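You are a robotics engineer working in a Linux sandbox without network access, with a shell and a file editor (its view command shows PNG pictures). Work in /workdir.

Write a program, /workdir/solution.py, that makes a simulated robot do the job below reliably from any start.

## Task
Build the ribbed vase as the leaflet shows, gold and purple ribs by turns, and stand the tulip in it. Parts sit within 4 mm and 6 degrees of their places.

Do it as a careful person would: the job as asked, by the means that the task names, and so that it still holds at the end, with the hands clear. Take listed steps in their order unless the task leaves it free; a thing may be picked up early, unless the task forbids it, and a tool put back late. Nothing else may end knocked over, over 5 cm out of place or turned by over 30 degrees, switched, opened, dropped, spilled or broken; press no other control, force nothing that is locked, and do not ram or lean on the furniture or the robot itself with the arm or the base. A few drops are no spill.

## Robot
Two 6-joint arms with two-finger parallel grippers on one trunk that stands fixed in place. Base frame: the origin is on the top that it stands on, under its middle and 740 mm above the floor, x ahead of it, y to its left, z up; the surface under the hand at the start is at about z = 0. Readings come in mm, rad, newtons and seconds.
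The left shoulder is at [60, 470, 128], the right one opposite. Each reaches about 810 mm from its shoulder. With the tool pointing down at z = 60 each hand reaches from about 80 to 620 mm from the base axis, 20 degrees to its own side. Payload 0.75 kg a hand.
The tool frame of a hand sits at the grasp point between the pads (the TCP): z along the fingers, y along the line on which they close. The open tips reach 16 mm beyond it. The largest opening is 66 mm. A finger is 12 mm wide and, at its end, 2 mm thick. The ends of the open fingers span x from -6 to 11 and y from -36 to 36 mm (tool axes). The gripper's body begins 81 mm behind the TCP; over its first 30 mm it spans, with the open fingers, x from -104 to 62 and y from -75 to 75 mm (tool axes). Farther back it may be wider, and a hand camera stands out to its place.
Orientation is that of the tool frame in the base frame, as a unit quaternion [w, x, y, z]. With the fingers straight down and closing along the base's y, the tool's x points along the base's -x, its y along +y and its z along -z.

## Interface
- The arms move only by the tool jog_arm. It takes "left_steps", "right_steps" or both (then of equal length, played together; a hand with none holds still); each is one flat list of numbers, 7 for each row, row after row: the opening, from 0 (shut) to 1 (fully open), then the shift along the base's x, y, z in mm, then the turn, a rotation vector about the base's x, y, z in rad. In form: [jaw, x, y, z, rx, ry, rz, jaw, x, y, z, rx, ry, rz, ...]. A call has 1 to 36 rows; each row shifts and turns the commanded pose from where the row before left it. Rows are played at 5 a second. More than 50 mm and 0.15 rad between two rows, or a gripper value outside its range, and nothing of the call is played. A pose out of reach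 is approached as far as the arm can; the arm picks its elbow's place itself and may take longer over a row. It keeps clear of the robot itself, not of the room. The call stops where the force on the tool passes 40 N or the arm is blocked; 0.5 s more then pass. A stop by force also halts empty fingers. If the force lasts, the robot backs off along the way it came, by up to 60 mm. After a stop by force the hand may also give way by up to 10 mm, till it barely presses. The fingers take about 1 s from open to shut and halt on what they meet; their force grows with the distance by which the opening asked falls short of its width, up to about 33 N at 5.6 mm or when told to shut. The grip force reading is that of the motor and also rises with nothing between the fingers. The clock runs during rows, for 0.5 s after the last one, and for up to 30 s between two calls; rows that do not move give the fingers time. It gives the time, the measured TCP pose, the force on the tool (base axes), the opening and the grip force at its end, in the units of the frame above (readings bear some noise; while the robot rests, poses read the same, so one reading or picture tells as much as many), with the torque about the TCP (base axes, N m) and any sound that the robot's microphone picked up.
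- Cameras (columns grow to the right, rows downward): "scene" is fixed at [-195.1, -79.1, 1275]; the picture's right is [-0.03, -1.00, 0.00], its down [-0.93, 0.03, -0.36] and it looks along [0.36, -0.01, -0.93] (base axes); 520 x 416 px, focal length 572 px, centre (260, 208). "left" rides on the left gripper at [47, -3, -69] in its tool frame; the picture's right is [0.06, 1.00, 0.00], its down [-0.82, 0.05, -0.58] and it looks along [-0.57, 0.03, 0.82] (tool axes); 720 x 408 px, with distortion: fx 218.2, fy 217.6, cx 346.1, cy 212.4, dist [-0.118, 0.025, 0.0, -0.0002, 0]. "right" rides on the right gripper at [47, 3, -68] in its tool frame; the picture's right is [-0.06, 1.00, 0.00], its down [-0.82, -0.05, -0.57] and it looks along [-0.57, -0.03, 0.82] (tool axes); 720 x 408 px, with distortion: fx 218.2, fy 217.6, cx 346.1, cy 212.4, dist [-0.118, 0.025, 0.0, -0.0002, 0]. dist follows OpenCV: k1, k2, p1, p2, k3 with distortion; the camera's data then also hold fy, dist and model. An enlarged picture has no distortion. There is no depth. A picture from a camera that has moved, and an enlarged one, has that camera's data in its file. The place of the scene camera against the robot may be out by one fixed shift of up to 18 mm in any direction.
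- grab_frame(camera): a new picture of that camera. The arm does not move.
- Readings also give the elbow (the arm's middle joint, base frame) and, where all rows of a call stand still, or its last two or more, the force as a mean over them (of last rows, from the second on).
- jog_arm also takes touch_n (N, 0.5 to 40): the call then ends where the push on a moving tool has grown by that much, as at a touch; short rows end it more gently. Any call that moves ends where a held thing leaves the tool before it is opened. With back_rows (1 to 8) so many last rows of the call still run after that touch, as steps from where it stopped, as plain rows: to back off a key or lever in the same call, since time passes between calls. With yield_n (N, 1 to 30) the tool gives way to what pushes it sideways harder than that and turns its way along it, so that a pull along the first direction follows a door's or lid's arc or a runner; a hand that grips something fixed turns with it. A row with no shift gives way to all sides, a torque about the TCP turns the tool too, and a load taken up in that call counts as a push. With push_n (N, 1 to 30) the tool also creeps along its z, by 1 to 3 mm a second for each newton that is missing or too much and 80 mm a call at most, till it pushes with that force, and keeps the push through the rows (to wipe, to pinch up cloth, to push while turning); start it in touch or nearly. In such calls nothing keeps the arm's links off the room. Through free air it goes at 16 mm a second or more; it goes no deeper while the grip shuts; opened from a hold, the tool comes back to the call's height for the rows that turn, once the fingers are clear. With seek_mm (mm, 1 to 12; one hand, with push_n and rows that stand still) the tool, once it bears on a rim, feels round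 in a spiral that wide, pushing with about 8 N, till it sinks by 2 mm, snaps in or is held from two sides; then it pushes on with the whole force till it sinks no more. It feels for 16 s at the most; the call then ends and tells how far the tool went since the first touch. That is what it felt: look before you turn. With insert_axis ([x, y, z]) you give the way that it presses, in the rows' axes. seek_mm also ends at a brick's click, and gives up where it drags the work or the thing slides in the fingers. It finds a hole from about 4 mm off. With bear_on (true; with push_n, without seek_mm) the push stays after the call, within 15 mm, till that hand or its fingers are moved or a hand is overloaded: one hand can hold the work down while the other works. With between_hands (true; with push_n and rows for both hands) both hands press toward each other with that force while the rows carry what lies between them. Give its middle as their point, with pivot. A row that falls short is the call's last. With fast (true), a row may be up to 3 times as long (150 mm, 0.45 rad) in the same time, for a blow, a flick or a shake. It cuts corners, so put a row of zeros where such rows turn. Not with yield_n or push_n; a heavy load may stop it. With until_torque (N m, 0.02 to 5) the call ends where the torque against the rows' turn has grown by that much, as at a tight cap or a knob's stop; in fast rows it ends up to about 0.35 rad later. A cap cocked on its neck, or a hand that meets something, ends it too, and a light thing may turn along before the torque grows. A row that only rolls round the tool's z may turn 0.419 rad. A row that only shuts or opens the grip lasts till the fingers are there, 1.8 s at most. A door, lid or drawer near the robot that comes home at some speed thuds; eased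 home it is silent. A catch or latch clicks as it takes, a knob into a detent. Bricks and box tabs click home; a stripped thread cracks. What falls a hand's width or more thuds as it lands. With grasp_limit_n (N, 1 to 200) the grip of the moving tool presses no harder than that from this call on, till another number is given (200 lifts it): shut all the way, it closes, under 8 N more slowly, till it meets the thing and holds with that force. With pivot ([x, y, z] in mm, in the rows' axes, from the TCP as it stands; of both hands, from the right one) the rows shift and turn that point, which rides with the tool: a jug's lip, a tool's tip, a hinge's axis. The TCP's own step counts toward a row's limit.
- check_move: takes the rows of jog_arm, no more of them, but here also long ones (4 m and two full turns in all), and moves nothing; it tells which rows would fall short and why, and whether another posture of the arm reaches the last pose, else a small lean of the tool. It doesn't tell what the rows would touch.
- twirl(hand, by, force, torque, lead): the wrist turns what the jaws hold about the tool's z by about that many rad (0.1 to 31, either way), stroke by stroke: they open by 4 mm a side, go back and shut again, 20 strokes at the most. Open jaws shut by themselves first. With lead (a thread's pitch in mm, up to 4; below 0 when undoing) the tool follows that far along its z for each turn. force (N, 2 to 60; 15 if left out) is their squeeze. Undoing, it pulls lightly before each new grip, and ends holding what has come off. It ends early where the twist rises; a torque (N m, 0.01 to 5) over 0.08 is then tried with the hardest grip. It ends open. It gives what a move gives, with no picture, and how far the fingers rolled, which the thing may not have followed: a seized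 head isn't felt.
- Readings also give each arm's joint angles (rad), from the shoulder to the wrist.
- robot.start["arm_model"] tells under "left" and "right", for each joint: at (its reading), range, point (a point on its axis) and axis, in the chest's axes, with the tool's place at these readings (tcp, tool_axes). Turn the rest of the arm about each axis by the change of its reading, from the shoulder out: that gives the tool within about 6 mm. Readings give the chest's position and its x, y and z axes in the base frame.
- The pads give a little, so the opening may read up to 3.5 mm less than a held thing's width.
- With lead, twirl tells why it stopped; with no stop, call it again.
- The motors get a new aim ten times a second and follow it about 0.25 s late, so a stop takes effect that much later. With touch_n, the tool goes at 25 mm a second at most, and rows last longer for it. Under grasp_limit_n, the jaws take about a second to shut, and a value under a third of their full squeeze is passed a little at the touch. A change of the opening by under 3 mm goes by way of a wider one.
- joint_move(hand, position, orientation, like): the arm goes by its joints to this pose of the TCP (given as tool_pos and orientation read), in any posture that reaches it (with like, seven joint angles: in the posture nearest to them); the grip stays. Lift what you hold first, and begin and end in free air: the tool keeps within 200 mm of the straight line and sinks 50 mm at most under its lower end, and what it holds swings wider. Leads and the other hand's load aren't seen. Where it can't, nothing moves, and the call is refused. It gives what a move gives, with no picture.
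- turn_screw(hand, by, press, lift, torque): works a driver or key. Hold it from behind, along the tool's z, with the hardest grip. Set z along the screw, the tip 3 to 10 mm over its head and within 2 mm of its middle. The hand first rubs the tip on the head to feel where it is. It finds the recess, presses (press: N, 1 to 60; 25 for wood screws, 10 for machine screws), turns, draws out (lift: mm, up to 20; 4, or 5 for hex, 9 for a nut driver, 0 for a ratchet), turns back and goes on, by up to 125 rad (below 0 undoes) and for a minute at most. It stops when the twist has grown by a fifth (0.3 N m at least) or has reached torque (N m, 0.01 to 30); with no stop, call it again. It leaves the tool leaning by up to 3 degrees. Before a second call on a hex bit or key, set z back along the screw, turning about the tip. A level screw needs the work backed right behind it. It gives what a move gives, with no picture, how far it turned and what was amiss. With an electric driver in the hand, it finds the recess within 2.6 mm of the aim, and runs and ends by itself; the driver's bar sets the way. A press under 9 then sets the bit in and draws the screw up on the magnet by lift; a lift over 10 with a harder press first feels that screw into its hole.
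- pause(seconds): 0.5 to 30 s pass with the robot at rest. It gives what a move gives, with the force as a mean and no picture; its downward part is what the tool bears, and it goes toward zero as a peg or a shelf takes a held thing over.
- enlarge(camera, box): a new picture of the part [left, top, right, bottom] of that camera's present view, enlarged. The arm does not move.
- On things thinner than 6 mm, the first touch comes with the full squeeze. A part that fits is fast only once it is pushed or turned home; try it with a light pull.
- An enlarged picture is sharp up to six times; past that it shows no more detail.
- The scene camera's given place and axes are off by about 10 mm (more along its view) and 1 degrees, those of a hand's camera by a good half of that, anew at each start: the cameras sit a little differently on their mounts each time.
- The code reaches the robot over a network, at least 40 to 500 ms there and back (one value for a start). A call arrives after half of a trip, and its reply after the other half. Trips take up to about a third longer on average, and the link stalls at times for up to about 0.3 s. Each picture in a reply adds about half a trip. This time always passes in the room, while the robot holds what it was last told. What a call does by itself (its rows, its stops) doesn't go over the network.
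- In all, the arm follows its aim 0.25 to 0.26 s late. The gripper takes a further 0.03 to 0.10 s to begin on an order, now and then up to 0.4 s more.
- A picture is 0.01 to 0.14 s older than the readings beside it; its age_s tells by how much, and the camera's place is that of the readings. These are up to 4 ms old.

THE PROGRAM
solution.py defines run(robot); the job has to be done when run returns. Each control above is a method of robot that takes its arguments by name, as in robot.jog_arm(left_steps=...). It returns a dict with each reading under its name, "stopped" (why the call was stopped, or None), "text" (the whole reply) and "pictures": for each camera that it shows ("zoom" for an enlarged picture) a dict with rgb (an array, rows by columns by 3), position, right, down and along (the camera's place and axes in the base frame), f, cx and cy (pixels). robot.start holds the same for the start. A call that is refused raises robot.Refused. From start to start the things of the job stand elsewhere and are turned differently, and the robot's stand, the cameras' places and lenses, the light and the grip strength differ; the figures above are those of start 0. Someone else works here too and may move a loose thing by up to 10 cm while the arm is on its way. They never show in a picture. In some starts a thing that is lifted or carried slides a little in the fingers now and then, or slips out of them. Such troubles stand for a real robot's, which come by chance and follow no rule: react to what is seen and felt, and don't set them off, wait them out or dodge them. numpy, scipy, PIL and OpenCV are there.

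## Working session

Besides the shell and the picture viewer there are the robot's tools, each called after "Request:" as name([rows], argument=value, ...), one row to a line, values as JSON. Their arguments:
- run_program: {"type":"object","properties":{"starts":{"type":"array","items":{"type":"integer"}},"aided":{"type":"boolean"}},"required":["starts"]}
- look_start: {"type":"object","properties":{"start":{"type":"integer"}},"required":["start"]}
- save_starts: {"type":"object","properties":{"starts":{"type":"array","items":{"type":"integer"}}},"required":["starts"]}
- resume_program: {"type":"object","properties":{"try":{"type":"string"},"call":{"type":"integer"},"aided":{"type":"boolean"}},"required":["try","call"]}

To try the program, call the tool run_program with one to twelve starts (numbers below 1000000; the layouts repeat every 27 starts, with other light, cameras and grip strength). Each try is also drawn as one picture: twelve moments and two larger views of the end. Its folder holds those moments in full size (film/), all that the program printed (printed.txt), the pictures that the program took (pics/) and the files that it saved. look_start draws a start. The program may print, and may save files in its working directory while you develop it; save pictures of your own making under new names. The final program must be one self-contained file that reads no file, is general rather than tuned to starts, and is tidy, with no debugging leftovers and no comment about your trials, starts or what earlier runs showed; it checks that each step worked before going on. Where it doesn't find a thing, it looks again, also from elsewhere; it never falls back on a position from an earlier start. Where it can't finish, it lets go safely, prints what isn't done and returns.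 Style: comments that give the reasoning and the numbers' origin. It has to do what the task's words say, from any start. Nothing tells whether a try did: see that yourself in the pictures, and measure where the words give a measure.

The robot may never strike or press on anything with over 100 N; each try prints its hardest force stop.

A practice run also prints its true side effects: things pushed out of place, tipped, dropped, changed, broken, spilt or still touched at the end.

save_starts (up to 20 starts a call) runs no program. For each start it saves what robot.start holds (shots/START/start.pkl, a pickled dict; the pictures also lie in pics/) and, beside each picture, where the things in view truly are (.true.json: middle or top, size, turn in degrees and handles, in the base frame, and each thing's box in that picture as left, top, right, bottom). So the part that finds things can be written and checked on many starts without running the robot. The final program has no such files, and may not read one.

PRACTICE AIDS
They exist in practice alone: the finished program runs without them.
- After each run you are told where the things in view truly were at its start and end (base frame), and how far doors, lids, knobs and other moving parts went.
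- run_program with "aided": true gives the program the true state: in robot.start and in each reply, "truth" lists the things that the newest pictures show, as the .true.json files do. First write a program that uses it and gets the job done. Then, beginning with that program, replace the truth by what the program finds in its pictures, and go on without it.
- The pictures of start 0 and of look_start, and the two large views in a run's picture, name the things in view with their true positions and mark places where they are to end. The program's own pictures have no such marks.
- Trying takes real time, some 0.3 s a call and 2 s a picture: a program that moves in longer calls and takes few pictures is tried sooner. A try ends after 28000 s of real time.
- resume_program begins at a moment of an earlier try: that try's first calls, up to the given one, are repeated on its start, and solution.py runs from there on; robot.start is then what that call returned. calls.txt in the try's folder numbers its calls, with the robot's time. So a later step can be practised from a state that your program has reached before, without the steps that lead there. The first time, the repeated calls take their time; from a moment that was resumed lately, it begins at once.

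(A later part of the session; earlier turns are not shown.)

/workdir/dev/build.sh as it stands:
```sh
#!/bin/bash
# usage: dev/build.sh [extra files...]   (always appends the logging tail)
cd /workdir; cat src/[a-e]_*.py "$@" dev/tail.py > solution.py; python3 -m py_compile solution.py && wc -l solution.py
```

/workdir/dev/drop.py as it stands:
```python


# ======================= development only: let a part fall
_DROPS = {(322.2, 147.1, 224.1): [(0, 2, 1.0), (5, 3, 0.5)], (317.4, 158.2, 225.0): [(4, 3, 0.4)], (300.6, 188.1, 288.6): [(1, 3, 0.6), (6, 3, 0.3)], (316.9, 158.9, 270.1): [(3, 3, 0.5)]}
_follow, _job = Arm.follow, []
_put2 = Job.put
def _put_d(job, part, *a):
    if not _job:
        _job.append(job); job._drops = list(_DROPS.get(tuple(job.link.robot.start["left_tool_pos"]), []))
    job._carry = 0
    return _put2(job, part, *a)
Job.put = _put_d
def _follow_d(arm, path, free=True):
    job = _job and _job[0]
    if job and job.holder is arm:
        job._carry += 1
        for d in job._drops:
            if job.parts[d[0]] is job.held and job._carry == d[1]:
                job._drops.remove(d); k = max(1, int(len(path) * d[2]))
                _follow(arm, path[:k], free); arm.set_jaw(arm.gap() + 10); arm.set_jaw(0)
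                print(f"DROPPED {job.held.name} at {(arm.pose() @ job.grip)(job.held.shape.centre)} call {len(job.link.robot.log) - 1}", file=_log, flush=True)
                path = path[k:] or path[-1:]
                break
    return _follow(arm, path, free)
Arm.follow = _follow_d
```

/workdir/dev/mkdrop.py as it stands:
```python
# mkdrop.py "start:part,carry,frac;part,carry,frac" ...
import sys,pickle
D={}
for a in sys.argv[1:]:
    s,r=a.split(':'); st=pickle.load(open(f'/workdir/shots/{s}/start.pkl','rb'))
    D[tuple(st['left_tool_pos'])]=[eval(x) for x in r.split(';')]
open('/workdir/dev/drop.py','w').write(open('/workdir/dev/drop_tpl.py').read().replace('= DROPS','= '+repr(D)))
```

View /workdir/runs/025_start203/film.png

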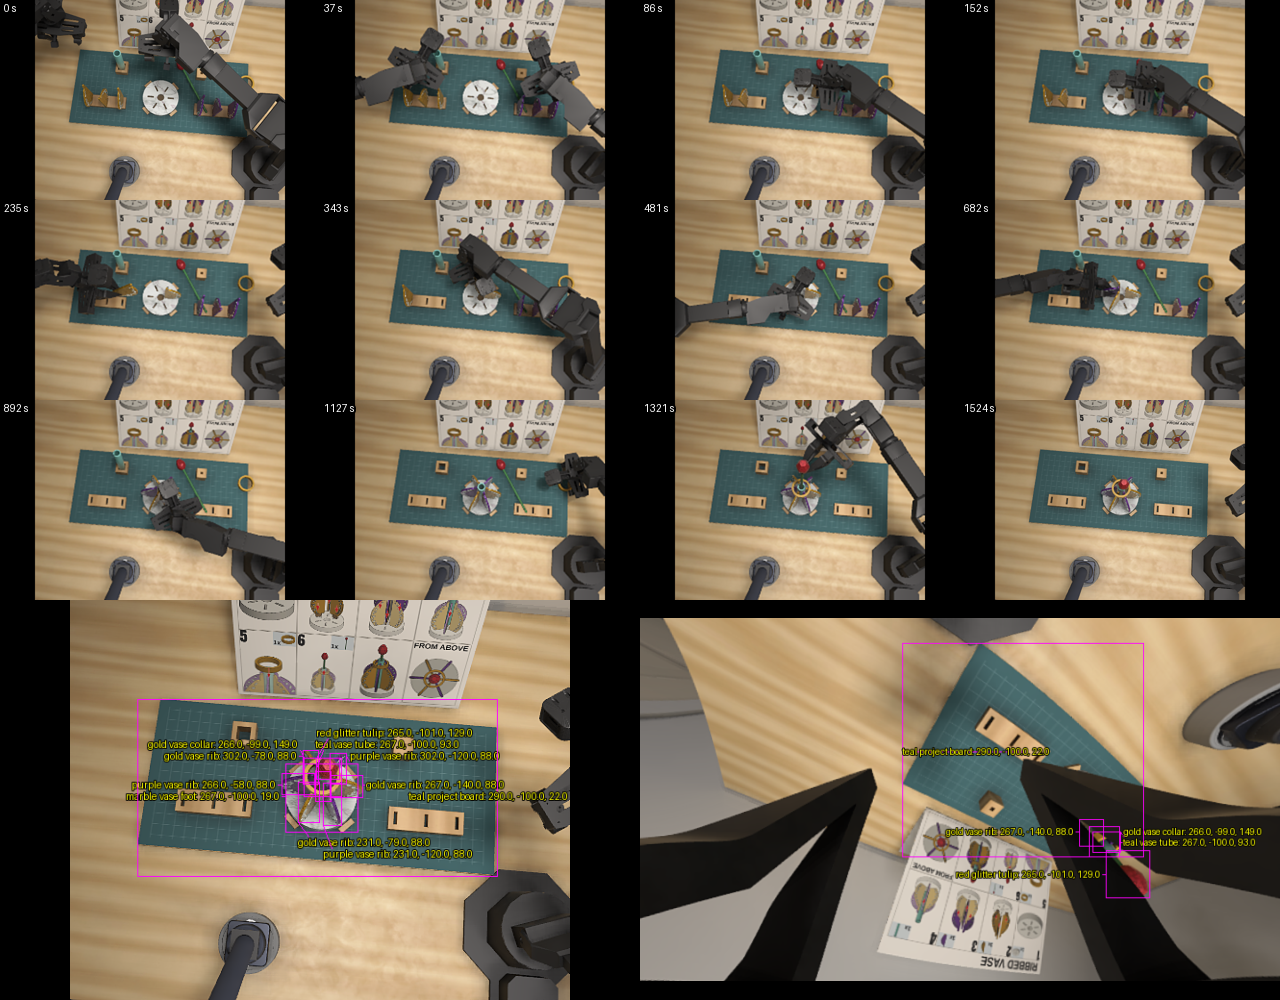

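```bash
cd /workdir && cat dev/drop_tpl.py; grep -n "DROPS\|^_drops\|= {" dev/drop.py | head; cat runs/024_start106/spy.txt | cut -c1-220 | tail -40
```

```text
# ======================= development only: let a part fall
_DROPS = DROPS
_follow, _job = Arm.follow, []
_put2 = Job.put
def _put_d(job, part, *a):
    if not _job:
        _job.append(job); job._drops = list(_DROPS.get(tuple(job.link.robot.start["left_tool_pos"]), []))
    job._carry = 0
    return _put2(job, part, *a)
Job.put = _put_d
def _follow_d(arm, path, free=True):
    job = _job and _job[0]
    if job and job.holder is arm:
        job._carry += 1
        for d in job._drops:
            if job.parts[d[0]] is job.held and job._carry == d[1]:
                job._drops.remove(d); k = max(1, int(len(path) * d[2]))
                _follow(arm, path[:k], free); arm.set_jaw(arm.gap() + 10); arm.set_jaw(0)
                print(f"DROPPED {job.held.name} at {(arm.pose() @ job.grip)(job.held.shape.centre)} call {len(job.link.robot.log) - 1}", file=_log, flush=True)
                path = path[k:] or path[-1:]
                break
    return _follow(arm, path, free)
Arm.follow = _follow_d
4:_DROPS = {(322.2, 147.1, 224.1): [(0, 2, 1.0), (5, 3, 0.5)], (317.4, 158.2, 225.0): [(4, 3, 0.4)], (300.6, 188.1, 288.6): [(1, 3, 0.6), (6, 3, 0.3)], (316.9, 158.9, 270.1): [(3, 3, 0.5)]}
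9:        _job.append(job); job._drops = list(_DROPS.get(tuple(job.link.robot.start["left_tool_pos"]), []))
[232 #80] choose gold rib 1 right>270 score -0 at [ 0.  0. 60.] z [ 0.  0. -1.] drop 0
[262 #89] take gap 5.7 [0.69] slip [ 0.8  0.  -0.1  0.  -0.2  0. ]
[297 #102] measure gold rib 1 True est [ -0.  -42.3  88.3] err [-1.  -0.3  0.3] tilt 0/0 yaw -90/-90 [0.96] off [0.5 0.2 0.4]
== gold rib 2 from call 102
[297 #102] choose gold rib 2 left>30 score -2 at [ 0.  0. 60.] z [-0.5  0.  -0.9] drop 0
[332 #113] take gap 6.1 [0.84] slip [ 0.   0.  -1.4 -0.   0.   0. ]
DROPPED gold rib 2 at [ 11.6 126.2 211.8] call 118
the gold rib 2 slipped out of the fingers
[358 #121] take_stock base [array([-225.5,   49. ,    5.1]), array([-211.8,   47.9,    0.3])]
[385 #130] measure gold rib 2 True est [66.4 67.8 16.8] err [ 1.4 -0.2  0.8] tilt 90/90 yaw 44/44 [0.94, 0.94, 0.75, 0.86]
no grasp brings the gold rib 2 to its place
[400 #136] measure gold rib 2 True est [66.4 67.8 17.1] err [ 1.4 -0.2  1.1] tilt 90/90 yaw 44/44 [0.88]
no grasp brings the gold rib 2 to its place
[414 #142] measure gold rib 2 True est [66.3 67.8 17. ] err [ 1.3 -0.2  1. ] tilt 90/90 yaw 44/44 [0.87]
no grasp brings the gold rib 2 to its place
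[428 #148] measure gold rib 2 True est [66.3 67.7 16.8] err [ 1.3 -0.3  0.8] tilt 90/90 yaw 44/44 [0.88]
no grasp brings the gold rib 2 to its place
[442 #154] measure gold rib 2 True est [66.4 67.7 16.9] err [ 1.4 -0.3  0.9] tilt 90/90 yaw 44/44 [0.87]
no grasp brings the gold rib 2 to its place
[456 #160] measure gold rib 2 True est [66.3 67.7 16.8] err [ 1.3 -0.3  0.8] tilt 90/90 yaw 44/44 [0.88]
no grasp brings the gold rib 2 to its place
[470 #166] measure gold rib 2 True est [66.3 67.7 16.8] err [ 1.3 -0.3  0.8] tilt 90/90 yaw 44/44 [0.87]
no grasp brings the gold rib 2 to its place
[484 #172] measure gold rib 2 True est [66.4 67.7 16.8] err [ 1.4 -0.3  0.8] tilt 90/90 yaw 44/44 [0.89]
no grasp brings the gold rib 2 to its place
[498 #178] measure gold rib 2 True est [66.3 67.7 16.8] err [ 1.3 -0.3  0.8] tilt 90/90 yaw 44/44 [0.88]
no grasp brings the gold rib 2 to its place
[513 #184] measure gold rib 2 True est [66.3 67.8 16.8] err [ 1.3 -0.2  0.8] tilt 90/90 yaw 44/44 [0.89]
no grasp brings the gold rib 2 to its place
[527 #190] measure gold rib 2 True est [66.4 67.7 16.8] err [ 1.4 -0.3  0.8] tilt 90/90 yaw 44/44 [0.87]
no grasp brings the gold rib 2 to its place
[541 #196] measure gold rib 2 True est [66.3 67.8 16.9] err [ 1.3 -0.2  0.9] tilt 90/90 yaw 44/44 [0.86]
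no grasp brings the gold rib 2 to its place
[555 #202] measure gold rib 2 True est [66.3 67.8 16.9] err [ 1.3 -0.2  0.9] tilt 90/90 yaw 44/44 [0.86]
no grasp brings the gold rib 2 to its place
[569 #208] measure gold rib 2 True est [66.3 67.7 16.8] err [ 1.3 -0.3  0.8] tilt 90/90 yaw 44/44 [0.88]
no grasp brings the gold rib 2 to its place
[584 #214] measure gold rib 2 True est [66.3 67.7 16.8] err [ 1.3 -0.3  0.8] tilt 90/90 yaw 44/44 [0.89]
no grasp brings the gold rib 2 to its place
not done: the gold rib 2 is not in its place
```

```bash
cd /workdir && python3 dev/mkdrop.py "106:1,3,0.6" "108:6,3,0.3" "109:7,3,0.4;8,3,0.4" "110:2,3,0.3" "111:5,3,0.3" && dev/build.sh dev/spy.py dev/drop.py
```

```text
1904 solution.py
```

Request:
run_program(starts=[106,108,109,110,111], aided=true)

```text
start 106: the program ran to its end; ended at 4413 s after 1129 calls; force stops 0; side effects: none; picture: runs/026_start106/film.png
truly, at the start (base frame, mm): gold vase rib middle [180.0, 85.0, 84.0], turned -180.0 degrees; purple vase rib middle [180.0, -185.0, 84.0], turned -180.0 degrees; gold vase rib middle [190.0, 140.0, 84.0], turned 0.0 degrees; purple vase rib middle [190.0, -240.0, 84.0], turned 0.0 degrees; gold vase rib middle [180.0, 195.0, 84.0], turned -180.0 degrees; purple vase rib middle [180.0, -295.0, 84.0], turned -180.0 degrees; teal vase tube middle [315.0, 100.0, 87.0], turned -90.0 degrees; gold vase collar middle [272.0, -256.0, 15.0], turned 16.0 degrees; red glitter tulip middle [397.0, -154.0, 11.0], turned 179.0 degrees; vase leaflet middle [514.0, -49.0, 133.0], turned -91.0 degrees; teal project board middle [240.0, -50.0, 22.0], turned -90.0 degrees; marble vase foot middle [215.0, -50.0, 19.0], turned -90.0 degrees
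truly, at the end (base frame, mm): gold vase rib middle [215.0, -91.0, 88.0], turned -89.0 degrees; purple vase rib middle [180.0, -185.0, 84.0], turned -180.0 degrees; gold vase rib middle [312.0, 67.0, 35.0], turned -177.0 degrees; purple vase rib middle [190.0, -240.0, 84.0], turned 0.0 degrees; gold vase rib middle [180.0, 195.0, 84.0], turned -180.0 degrees; purple vase rib middle [180.0, -295.0, 84.0], turned -180.0 degrees; teal vase tube middle [315.0, 100.0, 87.0], turned -90.0 degrees; gold vase collar middle [272.0, -256.0, 15.0], turned 16.0 degrees; red glitter tulip middle [397.0, -154.0, 11.0], turned 179.0 degrees
the gold rib 2 slipped out of the fingers
the gold rib 2 is nowhere to be seen
the gold rib 2 is nowhere to be seen
the gold rib 2 is nowhere to be seen
the gold rib 2 is nowhere to be seen
the gold rib 2 is nowhere to be seen
the gold rib 2 is nowhere to be seen
the gold rib 2 is nowhere to be seen
the gold rib 2 is nowhere to be seen
the gold rib 2 is nowhere to be seen
the gold rib 2 is nowhere to be seen
the gold rib 2 is nowhere to be seen
the gold rib 2 is nowhere to be seen
the gold rib 2 is nowhere to be seen
the gold rib 2 is nowhere to be seen
the gold rib 2 is nowhere to be seen
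not done: the gold rib 2 is not in its place

start 108: the program ran to its end; ended at 1464 s after 565 calls; force stops 0; side effects: none; picture: runs/026_start108/film.png
truly, at the start (base frame, mm): gold vase rib middle [230.0, 35.0, 84.0], turned -180.0 degrees; purple vase rib middle [230.0, -235.0, 84.0], turned -180.0 degrees; gold vase rib middle [240.0, 90.0, 84.0], turned 0.0 degrees; purple vase rib middle [240.0, -290.0, 84.0], turned 0.0 degrees; gold vase rib middle [230.0, 145.0, 84.0], turned -180.0 degrees; purple vase rib middle [230.0, -345.0, 84.0], turned -180.0 degrees; teal vase tube middle [365.0, 50.0, 87.0], turned -90.0 degrees; gold vase collar middle [264.0, -407.0, 15.0], turned -161.0 degrees; red glitter tulip middle [368.0, -134.0, 18.0], turned -50.0 degrees; marble vase foot middle [265.0, -100.0, 19.0], turned -90.0 degrees; teal project board middle [290.0, -100.0, 22.0], turned -90.0 degrees; vase leaflet middle [560.0, -100.0, 133.0], turned -90.0 degrees
truly, at the end (base frame, mm): gold vase rib middle [266.0, -140.0, 88.0], turned -91.0 degrees; purple vase rib middle [267.0, -58.0, 88.0], turned 90.0 degrees; gold vase rib middle [302.0, -79.0, 88.0], turned 29.0 degrees; purple vase rib middle [301.0, -121.0, 88.0], turned -31.0 degrees; gold vase rib middle [231.0, -78.0, 88.0], turned 150.0 degrees; purple vase rib middle [231.0, -119.0, 88.0], turned -151.0 degrees; teal vase tube middle [266.0, -99.0, 93.0], turned -30.0 degrees; gold vase collar middle [266.0, -99.0, 149.0], turned -180.0 degrees; red glitter tulip middle [269.0, -99.0, 129.0], turned -41.0 degrees; marble vase foot middle [266.0, -99.0, 19.0], turned -91.0 degrees; teal project board middle [290.0, -100.0, 22.0], turned -90.0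 degrees
the tube slipped out of the fingers

start 109: the program ran to its end; ended at 2192 s after 802 calls; force stops 0; side effects: none; picture: runs/026_start109/film.png
truly, at the start (base frame, mm): gold vase rib middle [280.0, 85.0, 84.0], turned -180.0 degrees; purple vase rib middle [280.0, -185.0, 84.0], turned -180.0 degrees; gold vase rib middle [290.0, 140.0, 84.0], turned 0.0 degrees; purple vase rib middle [290.0, -240.0, 84.0], turned 0.0 degrees; gold vase rib middle [280.0, 195.0, 84.0], turned -180.0 degrees; purple vase rib middle [280.0, -295.0, 84.0], turned -180.0 degrees; teal vase tube middle [415.0, 100.0, 87.0], turned -90.0 degrees; gold vase collar middle [431.0, -309.0, 15.0], turned 87.0 degrees; red glitter tulip middle [378.0, -214.0, 19.0], turned -179.0 degrees; marble vase foot middle [315.0, -50.0, 19.0], turned -90.0 degrees; teal project board middle [340.0, -50.0, 22.0], turned -90.0 degrees; vase leaflet middle [594.0, 33.0, 133.0], turned -91.0 degrees
truly, at the end (base frame, mm): gold vase rib middle [317.0, -90.0, 88.0], turned -90.0 degrees; purple vase rib middle [317.0, -9.0, 88.0], turned 89.0 degrees; gold vase rib middle [352.0, -29.0, 88.0], turned 29.0 degrees; purple vase rib middle [352.0, -71.0, 88.0], turned -31.0 degrees; gold vase rib middle [281.0, -29.0, 88.0], turned 149.0 degrees; purple vase rib middle [281.0, -70.0, 88.0], turned -150.0 degrees; teal vase tube middle [317.0, -49.0, 93.0], turned 177.0 degrees; gold vase collar middle [316.0, -50.0, 149.0], turned -45.0 degrees; red glitter tulip middle [314.0, -50.0, 129.0], turned -100.0 degrees
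the collar slipped out of the fingers
the tulip slipped out of the fingers
the left arm has no clear way
the left arm has no clear way

start 110: the program ran to its end; ended at 2172 s after 866 calls; force stops 0; side effects: none; picture: runs/026_start110/film.png
truly, at the start (base frame, mm): gold vase rib middle [180.0, 85.0, 84.0], turned -180.0 degrees; purple vase rib middle [180.0, -185.0, 84.0], turned -180.0 degrees; gold vase rib middle [190.0, 140.0, 84.0], turned 0.0 degrees; purple vase rib middle [190.0, -240.0, 84.0], turned 0.0 degrees; gold vase rib middle [180.0, 195.0, 84.0], turned -180.0 degrees; purple vase rib middle [180.0, -295.0, 84.0], turned -180.0 degrees; teal vase tube middle [315.0, 100.0, 87.0], turned -90.0 degrees; gold vase collar middle [96.0, -304.0, 14.0], turned -170.0 degrees; red glitter tulip middle [358.0, -171.0, 19.0], turned -9.0 degrees; vase leaflet middle [510.0, -50.0, 133.0], turned -90.0 degrees; marble vase foot middle [215.0, -50.0, 19.0], turned -90.0 degrees; teal project board middle [240.0, -50.0, 22.0], turned -90.0 degrees
truly, at the end (base frame, mm): gold vase rib middle [218.0, -102.0, 88.0], turned -89.0 degrees; purple vase rib middle [216.0, -20.0, 88.0], turned 91.0 degrees; gold vase rib middle [252.0, -40.0, 88.0], turned 31.0 degrees; purple vase rib middle [253.0, -82.0, 88.0], turned -30.0 degrees; gold vase rib middle [181.0, -42.0, 88.0], turned 151.0 degrees; purple vase rib middle [182.0, -83.0, 88.0], turned -149.0 degrees; teal vase tube middle [217.0, -62.0, 93.0], turned 0.0 degrees; gold vase collar middle [218.0, -62.0, 149.0], turned 20.0 degrees; red glitter tulip middle [217.0, -64.0, 129.0], turned 41.0 degrees
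the gold rib 3 does not go in
a move was cut short: out of reach
the fingers missed the tulip

start 111: the program ran to its end; ended at 1229 s after 538 calls; force stops 0; side effects: none; picture: runs/026_start111/film.png
truly, at the start (base frame, mm): gold vase rib middle [180.0, 135.0, 84.0], turned -180.0 degrees; purple vase rib middle [180.0, -135.0, 84.0], turned -180.0 degrees; gold vase rib middle [190.0, 190.0, 84.0], turned 0.0 degrees; purple vase rib middle [190.0, -190.0, 84.0], turned 0.0 degrees; gold vase rib middle [180.0, 245.0, 84.0], turned -180.0 degrees; purple vase rib middle [180.0, -245.0, 84.0], turned -180.0 degrees; teal vase tube middle [315.0, 150.0, 87.0], turned -90.0 degrees; gold vase collar middle [335.0, 75.0, 15.0], turned 8.0 degrees; red glitter tulip middle [338.0, -101.0, 19.0], turned 179.0 degrees
truly, at the end (base frame, mm): gold vase rib middle [217.0, -49.0, 88.0], turned -93.0 degrees; purple vase rib middle [222.0, 33.0, 88.0], turned 87.0 degrees; gold vase rib middle [256.0, 11.0, 88.0], turned 27.0 degrees; purple vase rib middle [261.0, -264.0, 81.0], turned -93.0 degrees; gold vase rib middle [185.0, 14.0, 88.0], turned 147.0 degrees; purple vase rib middle [184.0, -251.0, 84.0], turned 180.0 degrees; teal vase tube middle [320.0, 143.0, 87.0], turned -75.0 degrees; gold vase collar middle [339.0, 69.0, 15.0], turned 8.0 degrees; red glitter tulip middle [341.0, -107.0, 19.0], turned 179.0 degrees; marble vase foot middle [220.0, -8.0, 19.0], turned -93.0 degrees; teal project board middle [245.0, -6.0, 22.0], turned -90.0 degrees; vase leaflet middle [504.0, -39.0, 133.0], turned -93.0 degrees
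the fingers missed the gold rib 3
jog_arm was refused: row 1 steps farther than a row can; nothing moved
jog_arm was refused: row 1 steps farther than a row can; nothing moved
jog_arm was refused: row 1 steps farther than a row can; nothing moved
jog_arm was refused: row 1 steps farther than a row can; nothing moved
jog_arm was refused: row 1 steps farther than a row can; nothing moved
jog_arm was refused: row 1 steps farther than a row can; nothing moved
jog_arm was refused: row 1 steps farther than a row can; nothing moved
jog_arm was refused: row 1 steps farther than a row can; nothing moved
jog_arm was refused: row 1 steps farther than a row can; nothing moved
jog_arm was refused: row 1 steps farther than a row can; nothing moved
jog_arm was refused: row 1 steps farther than a row can; nothing moved
jog_arm was refused: row 1 steps farther than a row can; nothing moved
jog_arm was refused: row 1 steps farther than a row can; nothing moved
jog_arm was refused: row 1 steps farther than a row can; nothing moved
jog_arm was refused: row 1 steps farther than a row can; nothing moved
jog_arm was refused: row 1 steps farther than a row can; nothing moved
jog_arm was refused: row 1 steps farther than a row can; nothing moved
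jog_arm was refused: row 1 steps farther than a row can; nothing moved
jog_arm was refused: row 1 steps farther than a row can; nothing moved
jog_arm was refused: row 1 steps farther than a row can; nothing moved
not done: the purple rib 2 is not in its place
not done: jog_arm was refused: row 1 steps farther than a row can; nothing moved
```

```bash
cd /workdir; cut -c1-230 runs/026_start111/spy.txt | grep -v "jog_arm was" | head -60
```

```text
[35 #18] survey fixes [7, 5] leaflet [200.   0.   0.] est [121.8  74.4  14.8] err [ 1.8 -0.6 -0.2] tilt 4/0 yaw 0/8 | est [125.  -90.6  17.7] err [ 2.  10.4 -1.3] tilt 92/86 yaw 177/179[0.15, 0.88, 0.87, 0.15]
== gold rib 1 from call 18
[35 #18] choose gold rib 1 left>270 score -1 at [ 0.  0. 60.] z [ 0.3  0.  -1. ] drop 0
[69 #29] take gap 5.4 [0.62] slip [0.2 0.  0.6 0.  0.1 0. ]
[111 #44] measure_foot [-0.3  0.2] 0.1 [0.95, 0.63] true [([215.0, 0.0], -90.0), ([240.0, 0.0], -90.0)]
[111 #44] measure_grip est [  4.4 -55.9 115.8] err [-0.6 -0.9 -0.2] tilt 2/1 yaw -90/-89 tip moved [ 0.  -0.1  1.5] turned [0.1 0.3 0.1] [0.98]
[168 #69] lower True est [  0.6 -43.1  87.6] err [-0.4 -0.1 -0.4] tilt 0/0 yaw -90/-90 calls 23
[192 #79] measure gold rib 1 True est [ -0.1 -43.9  89.2] err [-1.1 -0.9  1.2] tilt 1/0 yaw -89/-90 [0.86] off [1.2 1.2 1.1]
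[192 #79] choose gold rib 1 right>270 score -0 at [ 0.  0. 60.] z [ 0.  0. -1.] drop 0
[218 #88] take gap 5.3 [0.9] slip [ 0.7  0.   0.2  0.  -0.1  0. ]
[250 #102] measure gold rib 1 True est [  0.4 -42.4  88.5] err [-0.6 -0.4  0.5] tilt 0/0 yaw -90/-90 [0.99] off [0.6 0.4 0.2]
== gold rib 2 from call 102
[250 #102] choose gold rib 2 left>30 score -0 at [ 0.  0. 60.] z [ 0.  0. -1.] drop 0
[285 #114] take gap 5.8 [0.84] slip [-1.9 -0.  -0.4 -0.   0.   0. ]
[307 #128] measure_foot [ 0. -1.] 0.3 [0.75, 0.92] true [([215.0, -1.0], -90.0), ([240.0, 0.0], -90.0)]
[307 #128] measure_grip est [ 59.5  40.5 111.3] err [ 1.5 -0.5  1.3] tilt 0/0 yaw 30/30 tip moved [0.7 0.9 4.5] turned [-0.   0.1 -0.1] [0.98]
[361 #152] lower True est [35.3 18.3 88. ] err [ 0.3 -0.7 -0. ] tilt 1/0 yaw 30/30 calls 23
[383 #162] measure gold rib 2 True est [35.1 19.3 88.8] err [0.1 0.3 0.8] tilt 0/0 yaw 31/30 [0.83] off [0.2 0.7 0.4]
== gold rib 3 from call 162
[383 #162] choose gold rib 3 left>150 score -0 at [ 0.  0. 60.] z [ 0.  0. -1.] drop 0
the fingers missed the gold rib 3
[417 #176] take_stock base [array([-214. ,    0.5,    3.8]), array([-223.6,    1.8,    1.6])]
[434 #183] measure gold rib 3 True est [-35.8 245.9  85.1] err [-0.8  0.9  1.1] tilt 0/0 yaw 180/-180 [0.83, 0.99] off [0.4 1.1 0.1]
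[434 #183] choose gold rib 3 left>150 score -1 at [ 0.  0. 60.] z [-0.3  0.  -1. ] drop 0
[456 #193] take gap 5.7 [0.97] slip [ 1.1  0.  -0.1 -0.   0.   0. ]
[479 #207] measure_foot [-0.4 -1.5] 0.1 [0.87, 0.92] true [([215.0, -2.0], -90.0), ([240.0, 0.0], -90.0)]
[479 #207] measure_grip est [-34.5  29.9 115. ] err [-1.5 -0.1  1. ] tilt 1/1 yaw 150/151 tip moved [ 0.9 -0.3  0.2] turned [-0.1 -0.2  0.1] [1.0]
[555 #242] lower True est [-36.4  17.7  88.7] err [-1.4  0.7  0.7] tilt 0/1 yaw 150/150 calls 33
[576 #252] measure gold rib 3 True est [-35.6  19.9  89.8] err [0.4 1.9 1.8] tilt 0/0 yaw 155/150 [0.77] off [0.2 1.7 0.3]
== purple rib 1 from call 252
[576 #252] choose purple rib 1 right>air score -12 at [-14.   0. 102.] z [ 0.6  0.  -0.8] drop 0
[616 #263] take gap 5.3 [1.0] slip [ 0.4  0.  -0.7  0.   0.1  0. ]
[650 #275] measure_grip est [  5.    5.7 280.7] err [0.  0.7 0.7] tilt 10/10 yaw 90/90 tip moved [ 1.5  0.4 -1.3] turned [ 0.1  0.2 -0.2] [0.99]
[685 #289] take gap 5.8 [0.95] slip [-0.6 -0.   0.  -0.   0.3  0. ]
[685 #289] choose purple rib 1 left>90 score -10 at [ 6.  0. 28.] z [-0.8  0.  -0.6] drop 0
[709 #301] measure_foot [-0.4 -1.6] 0.1 [0.99, 0.82] true [([215.0, -2.0], -90.0), ([240.0, 0.0], -90.0)]
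[709 #301] measure_grip est [  6.3  50.4 126.6] err [-0.7  0.4  0.6] tilt 2/2 yaw 92/92 tip moved [-0.5 -0.3 -1. ] turned [-0.2  1.  -0.1] [0.99]
[862 #361] lower False est [  2.7  58.4 124.1] err [ 3.7 -3.6  1.1] tilt 1/0 yaw 91/91 calls 58
[888 #374] measure_foot [ 0.5 -0.1] -2.2 [0.79, 0.65] true [([220.0, -5.0], -94.0), ([244.0, -5.0], -90.0)]
[888 #374] measure_grip est [ -1.6  61.7 126.5] err [-0.6  0.7  0.5] tilt 1/1 yaw 91/91 tip moved [-0.4 -0.2  0.1] turned [ 0.5 -0.1 -0.4] [0.97]
[982 #419] lower True est [ 2.7 39.2 88.6] err [-0.3  1.2 -0.4] tilt 1/1 yaw 88/87 calls 44
[1098 #465] measure purple rib 1 True est [ 1.9 39.9 88.8] err [-0.1  0.9  0.8] tilt 1/0 yaw 86/87 [0.9] off [0.5 0.7 0.6]
== purple rib 2 from call 465
[1098 #465] choose purple rib 2 right>330 score -2 at [ 0.  0. 60.] z [-0.7  0.  -0.7] drop 0
[1128 #476] take gap 5.6 [0.87] slip [ 0.2  0.  -0.8 -0.   0.   0. ]
[1144 #482] choose purple rib 2 right>330 score -8 at [ 0.  0. 60.] z [-0.7  0.  -0.7] drop 0
[1153 #486] choose purple rib 2 right>330 score -14 at [ 0.  0. 60.] z [-0.7  0.  -0.7] drop 0
[1162 #490] choose purple rib 2 right>330 score -20 at [ 0.  0. 60.] z [-0.7  0.  -0.7] drop 0
[1171 #494] choose purple rib 2 right>330 score -26 at [ 0.  0. 60.] z [-0.7  0.  -0.7] drop 0
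[1180 #498] choose purple rib 2 right>330 score -32 at [ 0.  0. 60.] z [-0.7  0.  -0.7] drop 0
[1189 #502] choose purple rib 2 right>330 score -38 at [ 0.  0. 60.] z [-0.7  0.  -0.7] drop 0
[1197 #506] choose purple rib 2 right>330 score -44 at [ 0.  0. 60.] z [-0.7  0.  -0.7] drop 0
not done: the purple rib 2 is not in its place
```

```bash
cd /workdir && cut -c1-230 runs/026_start110/spy.txt | sed -n 14,100p
```

```text
[299 #124] lower True est [36.3 18.5 88.8] err [ 0.3 -0.5  0.8] tilt 0/0 yaw 30/30 calls 19
[320 #134] measure gold rib 2 True est [36.  19.4 89.3] err [0.  0.4 1.3] tilt 1/0 yaw 29/30 [0.88] off [0.1 1.2 0.6]
== gold rib 3 from call 134
[320 #134] choose gold rib 3 left>150 score -0 at [ 0.  0. 60.] z [ 0.  0. -1.] drop 0
[338 #142] take gap 5.7 [1.0] slip [-0.2 -0.   0.4  0.  -0.1  0. ]
DROPPED gold rib 3 at [-29.6 175.5 131.3] call 147
[369 #159] measure_foot [ 0.1 -0.9] 0.2 [0.08, 0.1] true [([215.0, -63.0], -89.0), ([240.0, -61.0], -90.0)]
[369 #159] measure_grip est [-57.2  32.4  93.7] err [ -0.2 -10.6   0.7] tilt 6/6 yaw 150/150 tip moved [ 9.3  1.1 30.8] turned [-0.8  5.1  0.2] [0.78]
[469 #205] lower False est [-53.   28.6 116.1] err [  0.  -11.4   1.1] tilt 1/2 yaw 150/150 calls 44
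[488 #217] measure_foot [ 0.1 -0.9] 0.2 [0.1, 0.11] true [([215.0, -63.0], -89.0), ([240.0, -62.0], -90.0)]
[511 #229] measure_foot [ 0.1 -0.9] 0.2 [0.45, 0.48, 0.12, 0.1] true [([215.0, -63.0], -89.0), ([240.0, -62.0], -90.0)]
[511 #229] measure_grip est [-52.8  21.4 164.6] err [ -0.8 -18.6   0.6] tilt 2/2 yaw 150/151 tip moved [-0.9 -9.3  1. ] turned [2.  1.3 0. ] [0.95]
[608 #273] lower False est [-52.1  28.7 122.2] err [ -0.1 -19.3   0.2] tilt 0/2 yaw 150/151 calls 42
[627 #285] measure_foot [ 0.1 -0.9] 0.2 [0.09, 0.08] true [([215.0, -63.0], -89.0), ([240.0, -62.0], -90.0)]
[627 #285] measure_grip est [-52.4  28.1 125.6] err [ -1.4 -19.9   1.6] tilt 1/1 yaw 150/151 tip moved [ 1.3 -0.6 -1.4] turned [-0.3  0.9  0.2] [0.96]
[725 #329] lower False est [-51.5  28.5 117.8] err [  0.5 -19.5   0.8] tilt 1/2 yaw 150/151 calls 42
the gold rib 3 does not go in
[743 #337] measure_grip est [-52.6  29.3 157.9] err [ -0.6 -19.7   1.9] tilt 1/2 yaw 150/151 tip moved [ 1.6  0.2 -0.4] turned [-0.4  0.8  0.1] [0.96]
[758 #340] take_stock base [array([-206.9,   71.2,    5.1]), array([-217. ,   62.3,   -0.7])]
[758 #340] choose gold rib 3 left>150 score -7 at [ 0.  0. 60.] z [ 0.  0. -1.] drop 0
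[795 #357] measure_foot [-0.4 -1.5] 0.6 [0.89, 0.66] true [([216.0, -63.0], -89.0), ([241.0, -62.0], -90.0)]
[795 #357] measure_grip est [-54.4  27.4 124.3] err [-1.4 -0.6  1.3] tilt 1/0 yaw 150/151 tip moved [ 3.6  7.9 -0.4] turned [-1.3  0.2 -0. ] [1.0]
[833 #370] lower True est [-37.5  17.4  89.3] err [-1.5 -1.6  1.3] tilt 0/0 yaw 151/151 calls 11
[854 #380] measure gold rib 3 True est [-35.5  20.3  90.1] err [0.5 2.3 2.1] tilt 1/0 yaw 157/151 [0.78] off [0.3 2.  0.7]
== purple rib 1 from call 380
[854 #380] choose purple rib 1 right>air score -12 at [-12.   0.  28.] z [ 0.8  0.  -0.6] drop 0
[888 #390] take gap 5.8 [1.0] slip [-0.2  0.  -0.6  0.   0.1  0. ]
[926 #402] measure_grip est [ 10.7  81.7 297. ] err [ 0.7 -0.3  1. ] tilt 12/12 yaw 90/91 tip moved [-1.4 -1.2  2.3] turned [-0.1 -0.7  0.5] [0.94]
[957 #414] take gap 5.6 [0.87] slip [ 0.3 -0.   0.8 -0.   0.3  0. ]
[957 #414] choose purple rib 1 left>90 score -4 at [ 0.  0. 80.] z [-0.5  0.  -0.9] drop 0
a move was cut short: out of reach
[1028 #434] measure_grip est [  0.8  55.7 161.5] err [-0.2  0.7  0.5] tilt 1/0 yaw 91/92 tip moved [-0.6  0.4  0.6] turned [ 0.1 -0.4  0.3] [0.99]
[1045 #437] take_stock base [array([-207.8,   65.4,    6. ]), array([-217.1,   62.6,    0.9])]
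[1045 #437] choose purple rib 1 left>90 score -11 at [ 0.  0. 80.] z [-0.5  0.  -0.9] drop 0
[1080 #451] measure_foot [-0.4 -1.5] 0.6 [0.94, 0.85] true [([216.0, -63.0], -89.0), ([241.0, -62.0], -90.0)]
[1080 #451] measure_grip est [ -1.8  57.5 124.1] err [0.2 0.5 1.1] tilt 0/0 yaw 91/92 tip moved [ 0.1 -0.2 -0.7] turned [ 0.1  0.3 -0. ] [0.97]
[1162 #487] lower True est [ 0.1 36.9 89.4] err [ 0.1 -0.1  0.4] tilt 1/2 yaw 91/92 calls 35
[1187 #497] measure purple rib 1 True est [-0.6 40.  89.1] err [0.4 1.  1.1] tilt 0/0 yaw 91/91 [1.0] off [0.1 0.9 0.3]
== purple rib 2 from call 497
[1187 #497] choose purple rib 2 right>330 score -2 at [ 0.  0. 60.] z [-0.5  0.  -0.9] drop 0
[1218 #508] take gap 5.7 [0.96] slip [ 0.3  0.  -0.4 -0.   0.4  0. ]
[1246 #522] measure_foot [-0.3 -1.7] 0.6 [0.96, 0.03] true [([216.0, -64.0], -89.0), ([241.0, -62.0], -90.0)]
[1246 #522] measure_grip est [ 47.2 -29.  125.7] err [0.2 0.  0.7] tilt 2/1 yaw -29/-29 tip moved [ 0.4 -0.5 -0.6] turned [ 0.1  0.1 -0.2] [0.96]
[1337 #566] lower True est [ 36.6 -19.8  88. ] err [ 0.6 -0.8  0. ] tilt 0/1 yaw -30/-29 calls 43
[1358 #576] measure purple rib 2 True est [ 36.3 -20.2  88.9] err [ 0.3 -0.2  0.9] tilt 1/0 yaw -28/-29 [0.91] off [0.4 0.7 0.9]
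== purple rib 3 from call 576
[1358 #576] choose purple rib 3 right>210 score -2 at [ 0.  0. 60.] z [-0.5  0.  -0.9] drop 0
[1386 #587] take gap 5.8 [0.78] slip [-0.6 -0.   3.7 -0.   1.7  0. ]
[1414 #601] measure_foot [-0.1 -0.7] 0.6 [0.76, 0.35] true [([216.0, -63.0], -89.0), ([241.0, -62.0], -90.0)]
[1414 #601] measure_grip est [-47.8 -34.5 128.9] err [-0.8  0.5  0.9] tilt 2/2 yaw -152/-151 tip moved [ 0.4 -0.8 -1.2] turned [ 0.1 -0.5  0.1] [1.0]
[1491 #635] lower True est [-34.3 -19.   88.3] err [-1.3 -0.   0.3] tilt 1/1 yaw -149/-149 calls 32
[1514 #645] measure purple rib 3 True est [-35.1 -20.6  89. ] err [-1.1  0.4  1. ] tilt 1/0 yaw -150/-149 [0.88] off [0.4 0.8 0.6]
== tube from call 645
[1514 #645] choose tube right>tube score -4 at [  6.1   0.  155.5] z [-0.9  0.  -0.5] drop 8
[1561 #656] take gap 22.1 [0.87] slip [-1.8 -0.5 -3.4 -0.5  1.9 -0. ]
[1605 #674] measure_foot [ 0.9 -0.3] 0.6 [0.68, 0.1] true [([217.0, -62.0], -89.0), ([241.0, -62.0], -90.0)]
[1605 #674] measure_grip est [ -9.8   1.8 268.2] err [ 0.2 -1.2  2.2] tilt 12/12 yaw 140/50 tip moved [20.  -1.2 23.8] turned [ 0.7 12.6 -0.7] [0.93]
[1677 #702] lower True est [ -0.4   0.4 101.7] err [-2.4  0.4  1.7] tilt 0/1 yaw 90/0 calls 27
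[1705 #712] measure tube True est [-0.3  0.9 93.3] err [-1.3  0.9  0.3] tilt 1/0 yaw 0/0 [0.91] off [0.4 0.  0.9]
== collar from call 712
[1732 #719] measure collar True est [-121.7 -253.9   13.4] err [-1.7  0.1  0.4] tilt 14/14 yaw 5/-170 [0.9]
[1732 #719] choose collar right>collar score -10 at [ 0.   0.  19.5] z [-0.3  0.  -0.9] drop 0
[1752 #727] take gap 56.9 [0.57] slip [ 0.1  0.5  0.6  0.  -0.   0. ]
[1792 #741] measure_grip est [ -3.7  -2.5 203.3] err [ 0.3 -1.5  0.3] tilt 3/3 yaw -164/21 tip moved [ 0.6 -1.8  0.3] turned [ 0.7  0.4 -0.4] [0.98]
[1836 #759] lower True est [  3.    3.1 148.9] err [-0.  -0.9 -0.1] tilt 1/0 yaw -165/21 calls 17
[1860 #769] measure collar True est [  1.9   0.2 149.3] err [-0.1  0.2  0.3] tilt 0/0 yaw -2/20 [0.76] off [0.3 0.5 0.3]
== tulip from call 769
[1873 #775] measure tulip True est [ 144.1 -121.    20. ] err [ 0.1 -2.   1. ] tilt 87/86 yaw -10/-9 [0.97]
[1873 #775] choose tulip right>tulip score -10 at [  7.5   0.  166.7] z [-0.9  0.  -0.3] drop 8
the fingers missed the tulip
[1927 #789] take_stock base [array([-207.9,   66.3,    4.2]), array([-217.3,   62.6,    0.2])]
[1946 #796] measure tulip True est [ 144.  -121.7   20.2] err [-0.  -2.7  1.2] tilt 87/86 yaw -10/-9 [0.96, 0.98]
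[1946 #796] choose tulip right>air score -4 at [ 8.  0. 90.] z [-1.  0. -0.] drop 0
[1992 #804] take gap 6.6 [1.0] slip [-0.  -1.2 -1.   0.6 -0.   0. ]
[2018 #814] measure_grip est [ -9.2  73.7 278.9] err [ 1.8 -0.3  0.9] tilt 92/92 yaw 89/91 tip moved [ 1.  -1.6 -0.3] turned [0.2 0.3 1.2] [0.89]
[2061 #828] take gap 4.1 [0.98] slip [ 0.3  0.  -0.6  0.  -0.3  0. ]
[2061 #828] choose tulip left>tulip score -5 at [  1.   0. 164.] z [-1.  0. -0.] drop 15
[2087 #837] measure_grip est [  0.6   1.3 297.9] err [0.6 0.3 1.9] tilt 0/0 yaw 45/42 tip moved [-0.2 -0.9 -0.3] turned [-0.3  0.6  0.2] [0.99]
[2132 #854] lower True est [  1.6  -0.5 142.7] err [0.6 0.5 1.7] tilt 0/0 yaw 45/42 calls 16
[2164 #865] measure tulip True est [  1.2  -2.2 130.3] err [ 0.2 -0.2  1.3] tilt 3/3 yaw 1/41 [0.87] off [0.2 1.1 2.6]
```

```bash
cd /workdir && cat dev/calls.py; sed -n 474,490p runs/026_start111/calls.txt | cut -c1-250; python3 dev/calls.py 026_start111 right 470 490
```

```text
# usage: calls.py run side from to [thing]
import sys,pickle,glob,numpy as np
np.set_printoptions(precision=1,suppress=True,linewidth=220)
L=pickle.load(open(sorted(glob.glob(f'/workdir/runs/{sys.argv[1]}*/log.pkl'))[-1],'rb')); h=sys.argv[2]
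for i in range(int(sys.argv[3]),min(int(sys.argv[4])+1,len(L))):
    n,k,r=L[i]; st=k.get(h+'_steps')
    s=f"{i} {r.get('time_s',0):.0f} {n[:4]}"
    if st: a=np.array(st).reshape(-1,7); s+=f" n{len(a)} d{a[:,1:4].sum(0)}"
    if h+'_tool_pos' in r and n=='jog_arm': s+=f" p{np.array(r[h+'_tool_pos'])} F{np.array(r[h+'_wrist_force'])} g{r[h+'_finger_gap']}"
    if r.get('stopped'): s+=' STOP '+r['stopped']
    for key in r:
        if 'sound' in key or 'heard' in key: s+=f' {key}={r[key]}'
    for t in r.get('truth') or []:
        if any(w in t['name'] for w in sys.argv[5:]) and (t['centre'][2]>86 or 'rib' not in t['name'] or t['tilt']>2): s+=f" | {t['name'][:6]} {np.array(t['centre'],int)} {t['yaw']:.0f} {t['tilt']}"
    print(s)
474 1125.2 s jog_arm
475 1126.7 s jog_arm
476 1128.1 s jog_arm
477 1130.7 s jog_arm
478 1132.9 s jog_arm
479 1140.6 s jog_arm
480 1140.7 s grab_frame
481 1144.5 s jog_arm
482 1144.6 s grab_frame
483 1148.7 s jog_arm
484 1148.8 s grab_frame
485 1152.8 s jog_arm
486 1152.8 s grab_frame
487 1157.9 s jog_arm
488 1157.9 s grab_frame
489 1162.2 s jog_arm
490 1162.3 s grab_frame
470 0 enla
471 1119 jog_ n7 d[-6.1 -0.1 -4.5] p[ 231.1 -195.2  127.7] F[-0.8 -0.9 -1.1] g26.2
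472 1122 jog_ n11 d[-30.4   0.5 -30.5] p[ 199.9 -196.7   95.4] F[ 2.2  1.  -3.6] g26.2
473 1123 jog_ n6 d[-6.3  0.5 -5. ] p[ 192.9 -194.4   91.6] F[ 2.3  2.4 -1.2] g26.2
474 1125 jog_ n6 d[-3.2 -0.6 -3.2] p[ 191.4 -196.    88. ] F[ 3.1  3.6 -0.6] g26.2
475 1127 jog_ n5 d[-0.6  0.1  0.4] p[ 190.3 -196.2   88. ] F[ 2.2  2.  -2.4] g26.2
476 1128 jog_ n2 d[0. 0. 0.] p[ 190.2 -196.    88.2] F[ 2.6  2.7 -0.5] g5.6
477 1131 jog_ n10 d[-0.3 -0.5 15.8] p[ 189.7 -196.4  103.8] F[ 1.9  1.2 -1.3] g5.6
478 1133 jog_ n8 d[-0.4 -0.5 16.1] p[ 189.7 -196.5  121.2] F[-0.2 -0.1 -2.3] g5.6
479 1141 jog_ n26 d[ 78.5 159.7  14.2] p[267.6 -36.9 131.8] F[-1.1 -0.3 -0.6] g5.6
480 0 grab
481 1144 jog_ n9 d[-2.3 -0.8 43.2] p[267.8 -36.5 169.3] F[ 0.1  1.3 -2. ] g5.6
482 0 grab
483 1149 jog_ n9 d[  2.3   1.6 -44.4] p[270.  -36.1 129.5] F[-3.9 -4.2 -1.7] g5.6
484 0 grab
485 1153 jog_ n9 d[-0.8 -0.4 41.9] p[268.7 -35.1 167.1] F[-2.7 -2.7 -4.1] g5.6
486 0 grab
487 1158 jog_ n9 d[  0.4   0.5 -42.5] p[269.2 -35.2 129.5] F[3.8 3.6 1.2] g5.6
488 0 grab
489 1162 jog_ n9 d[-1.2  0.1 42.1] p[267.7 -35.7 166.5] F[ 2.4  1.  -2.2] g5.6
490 0 grab
```

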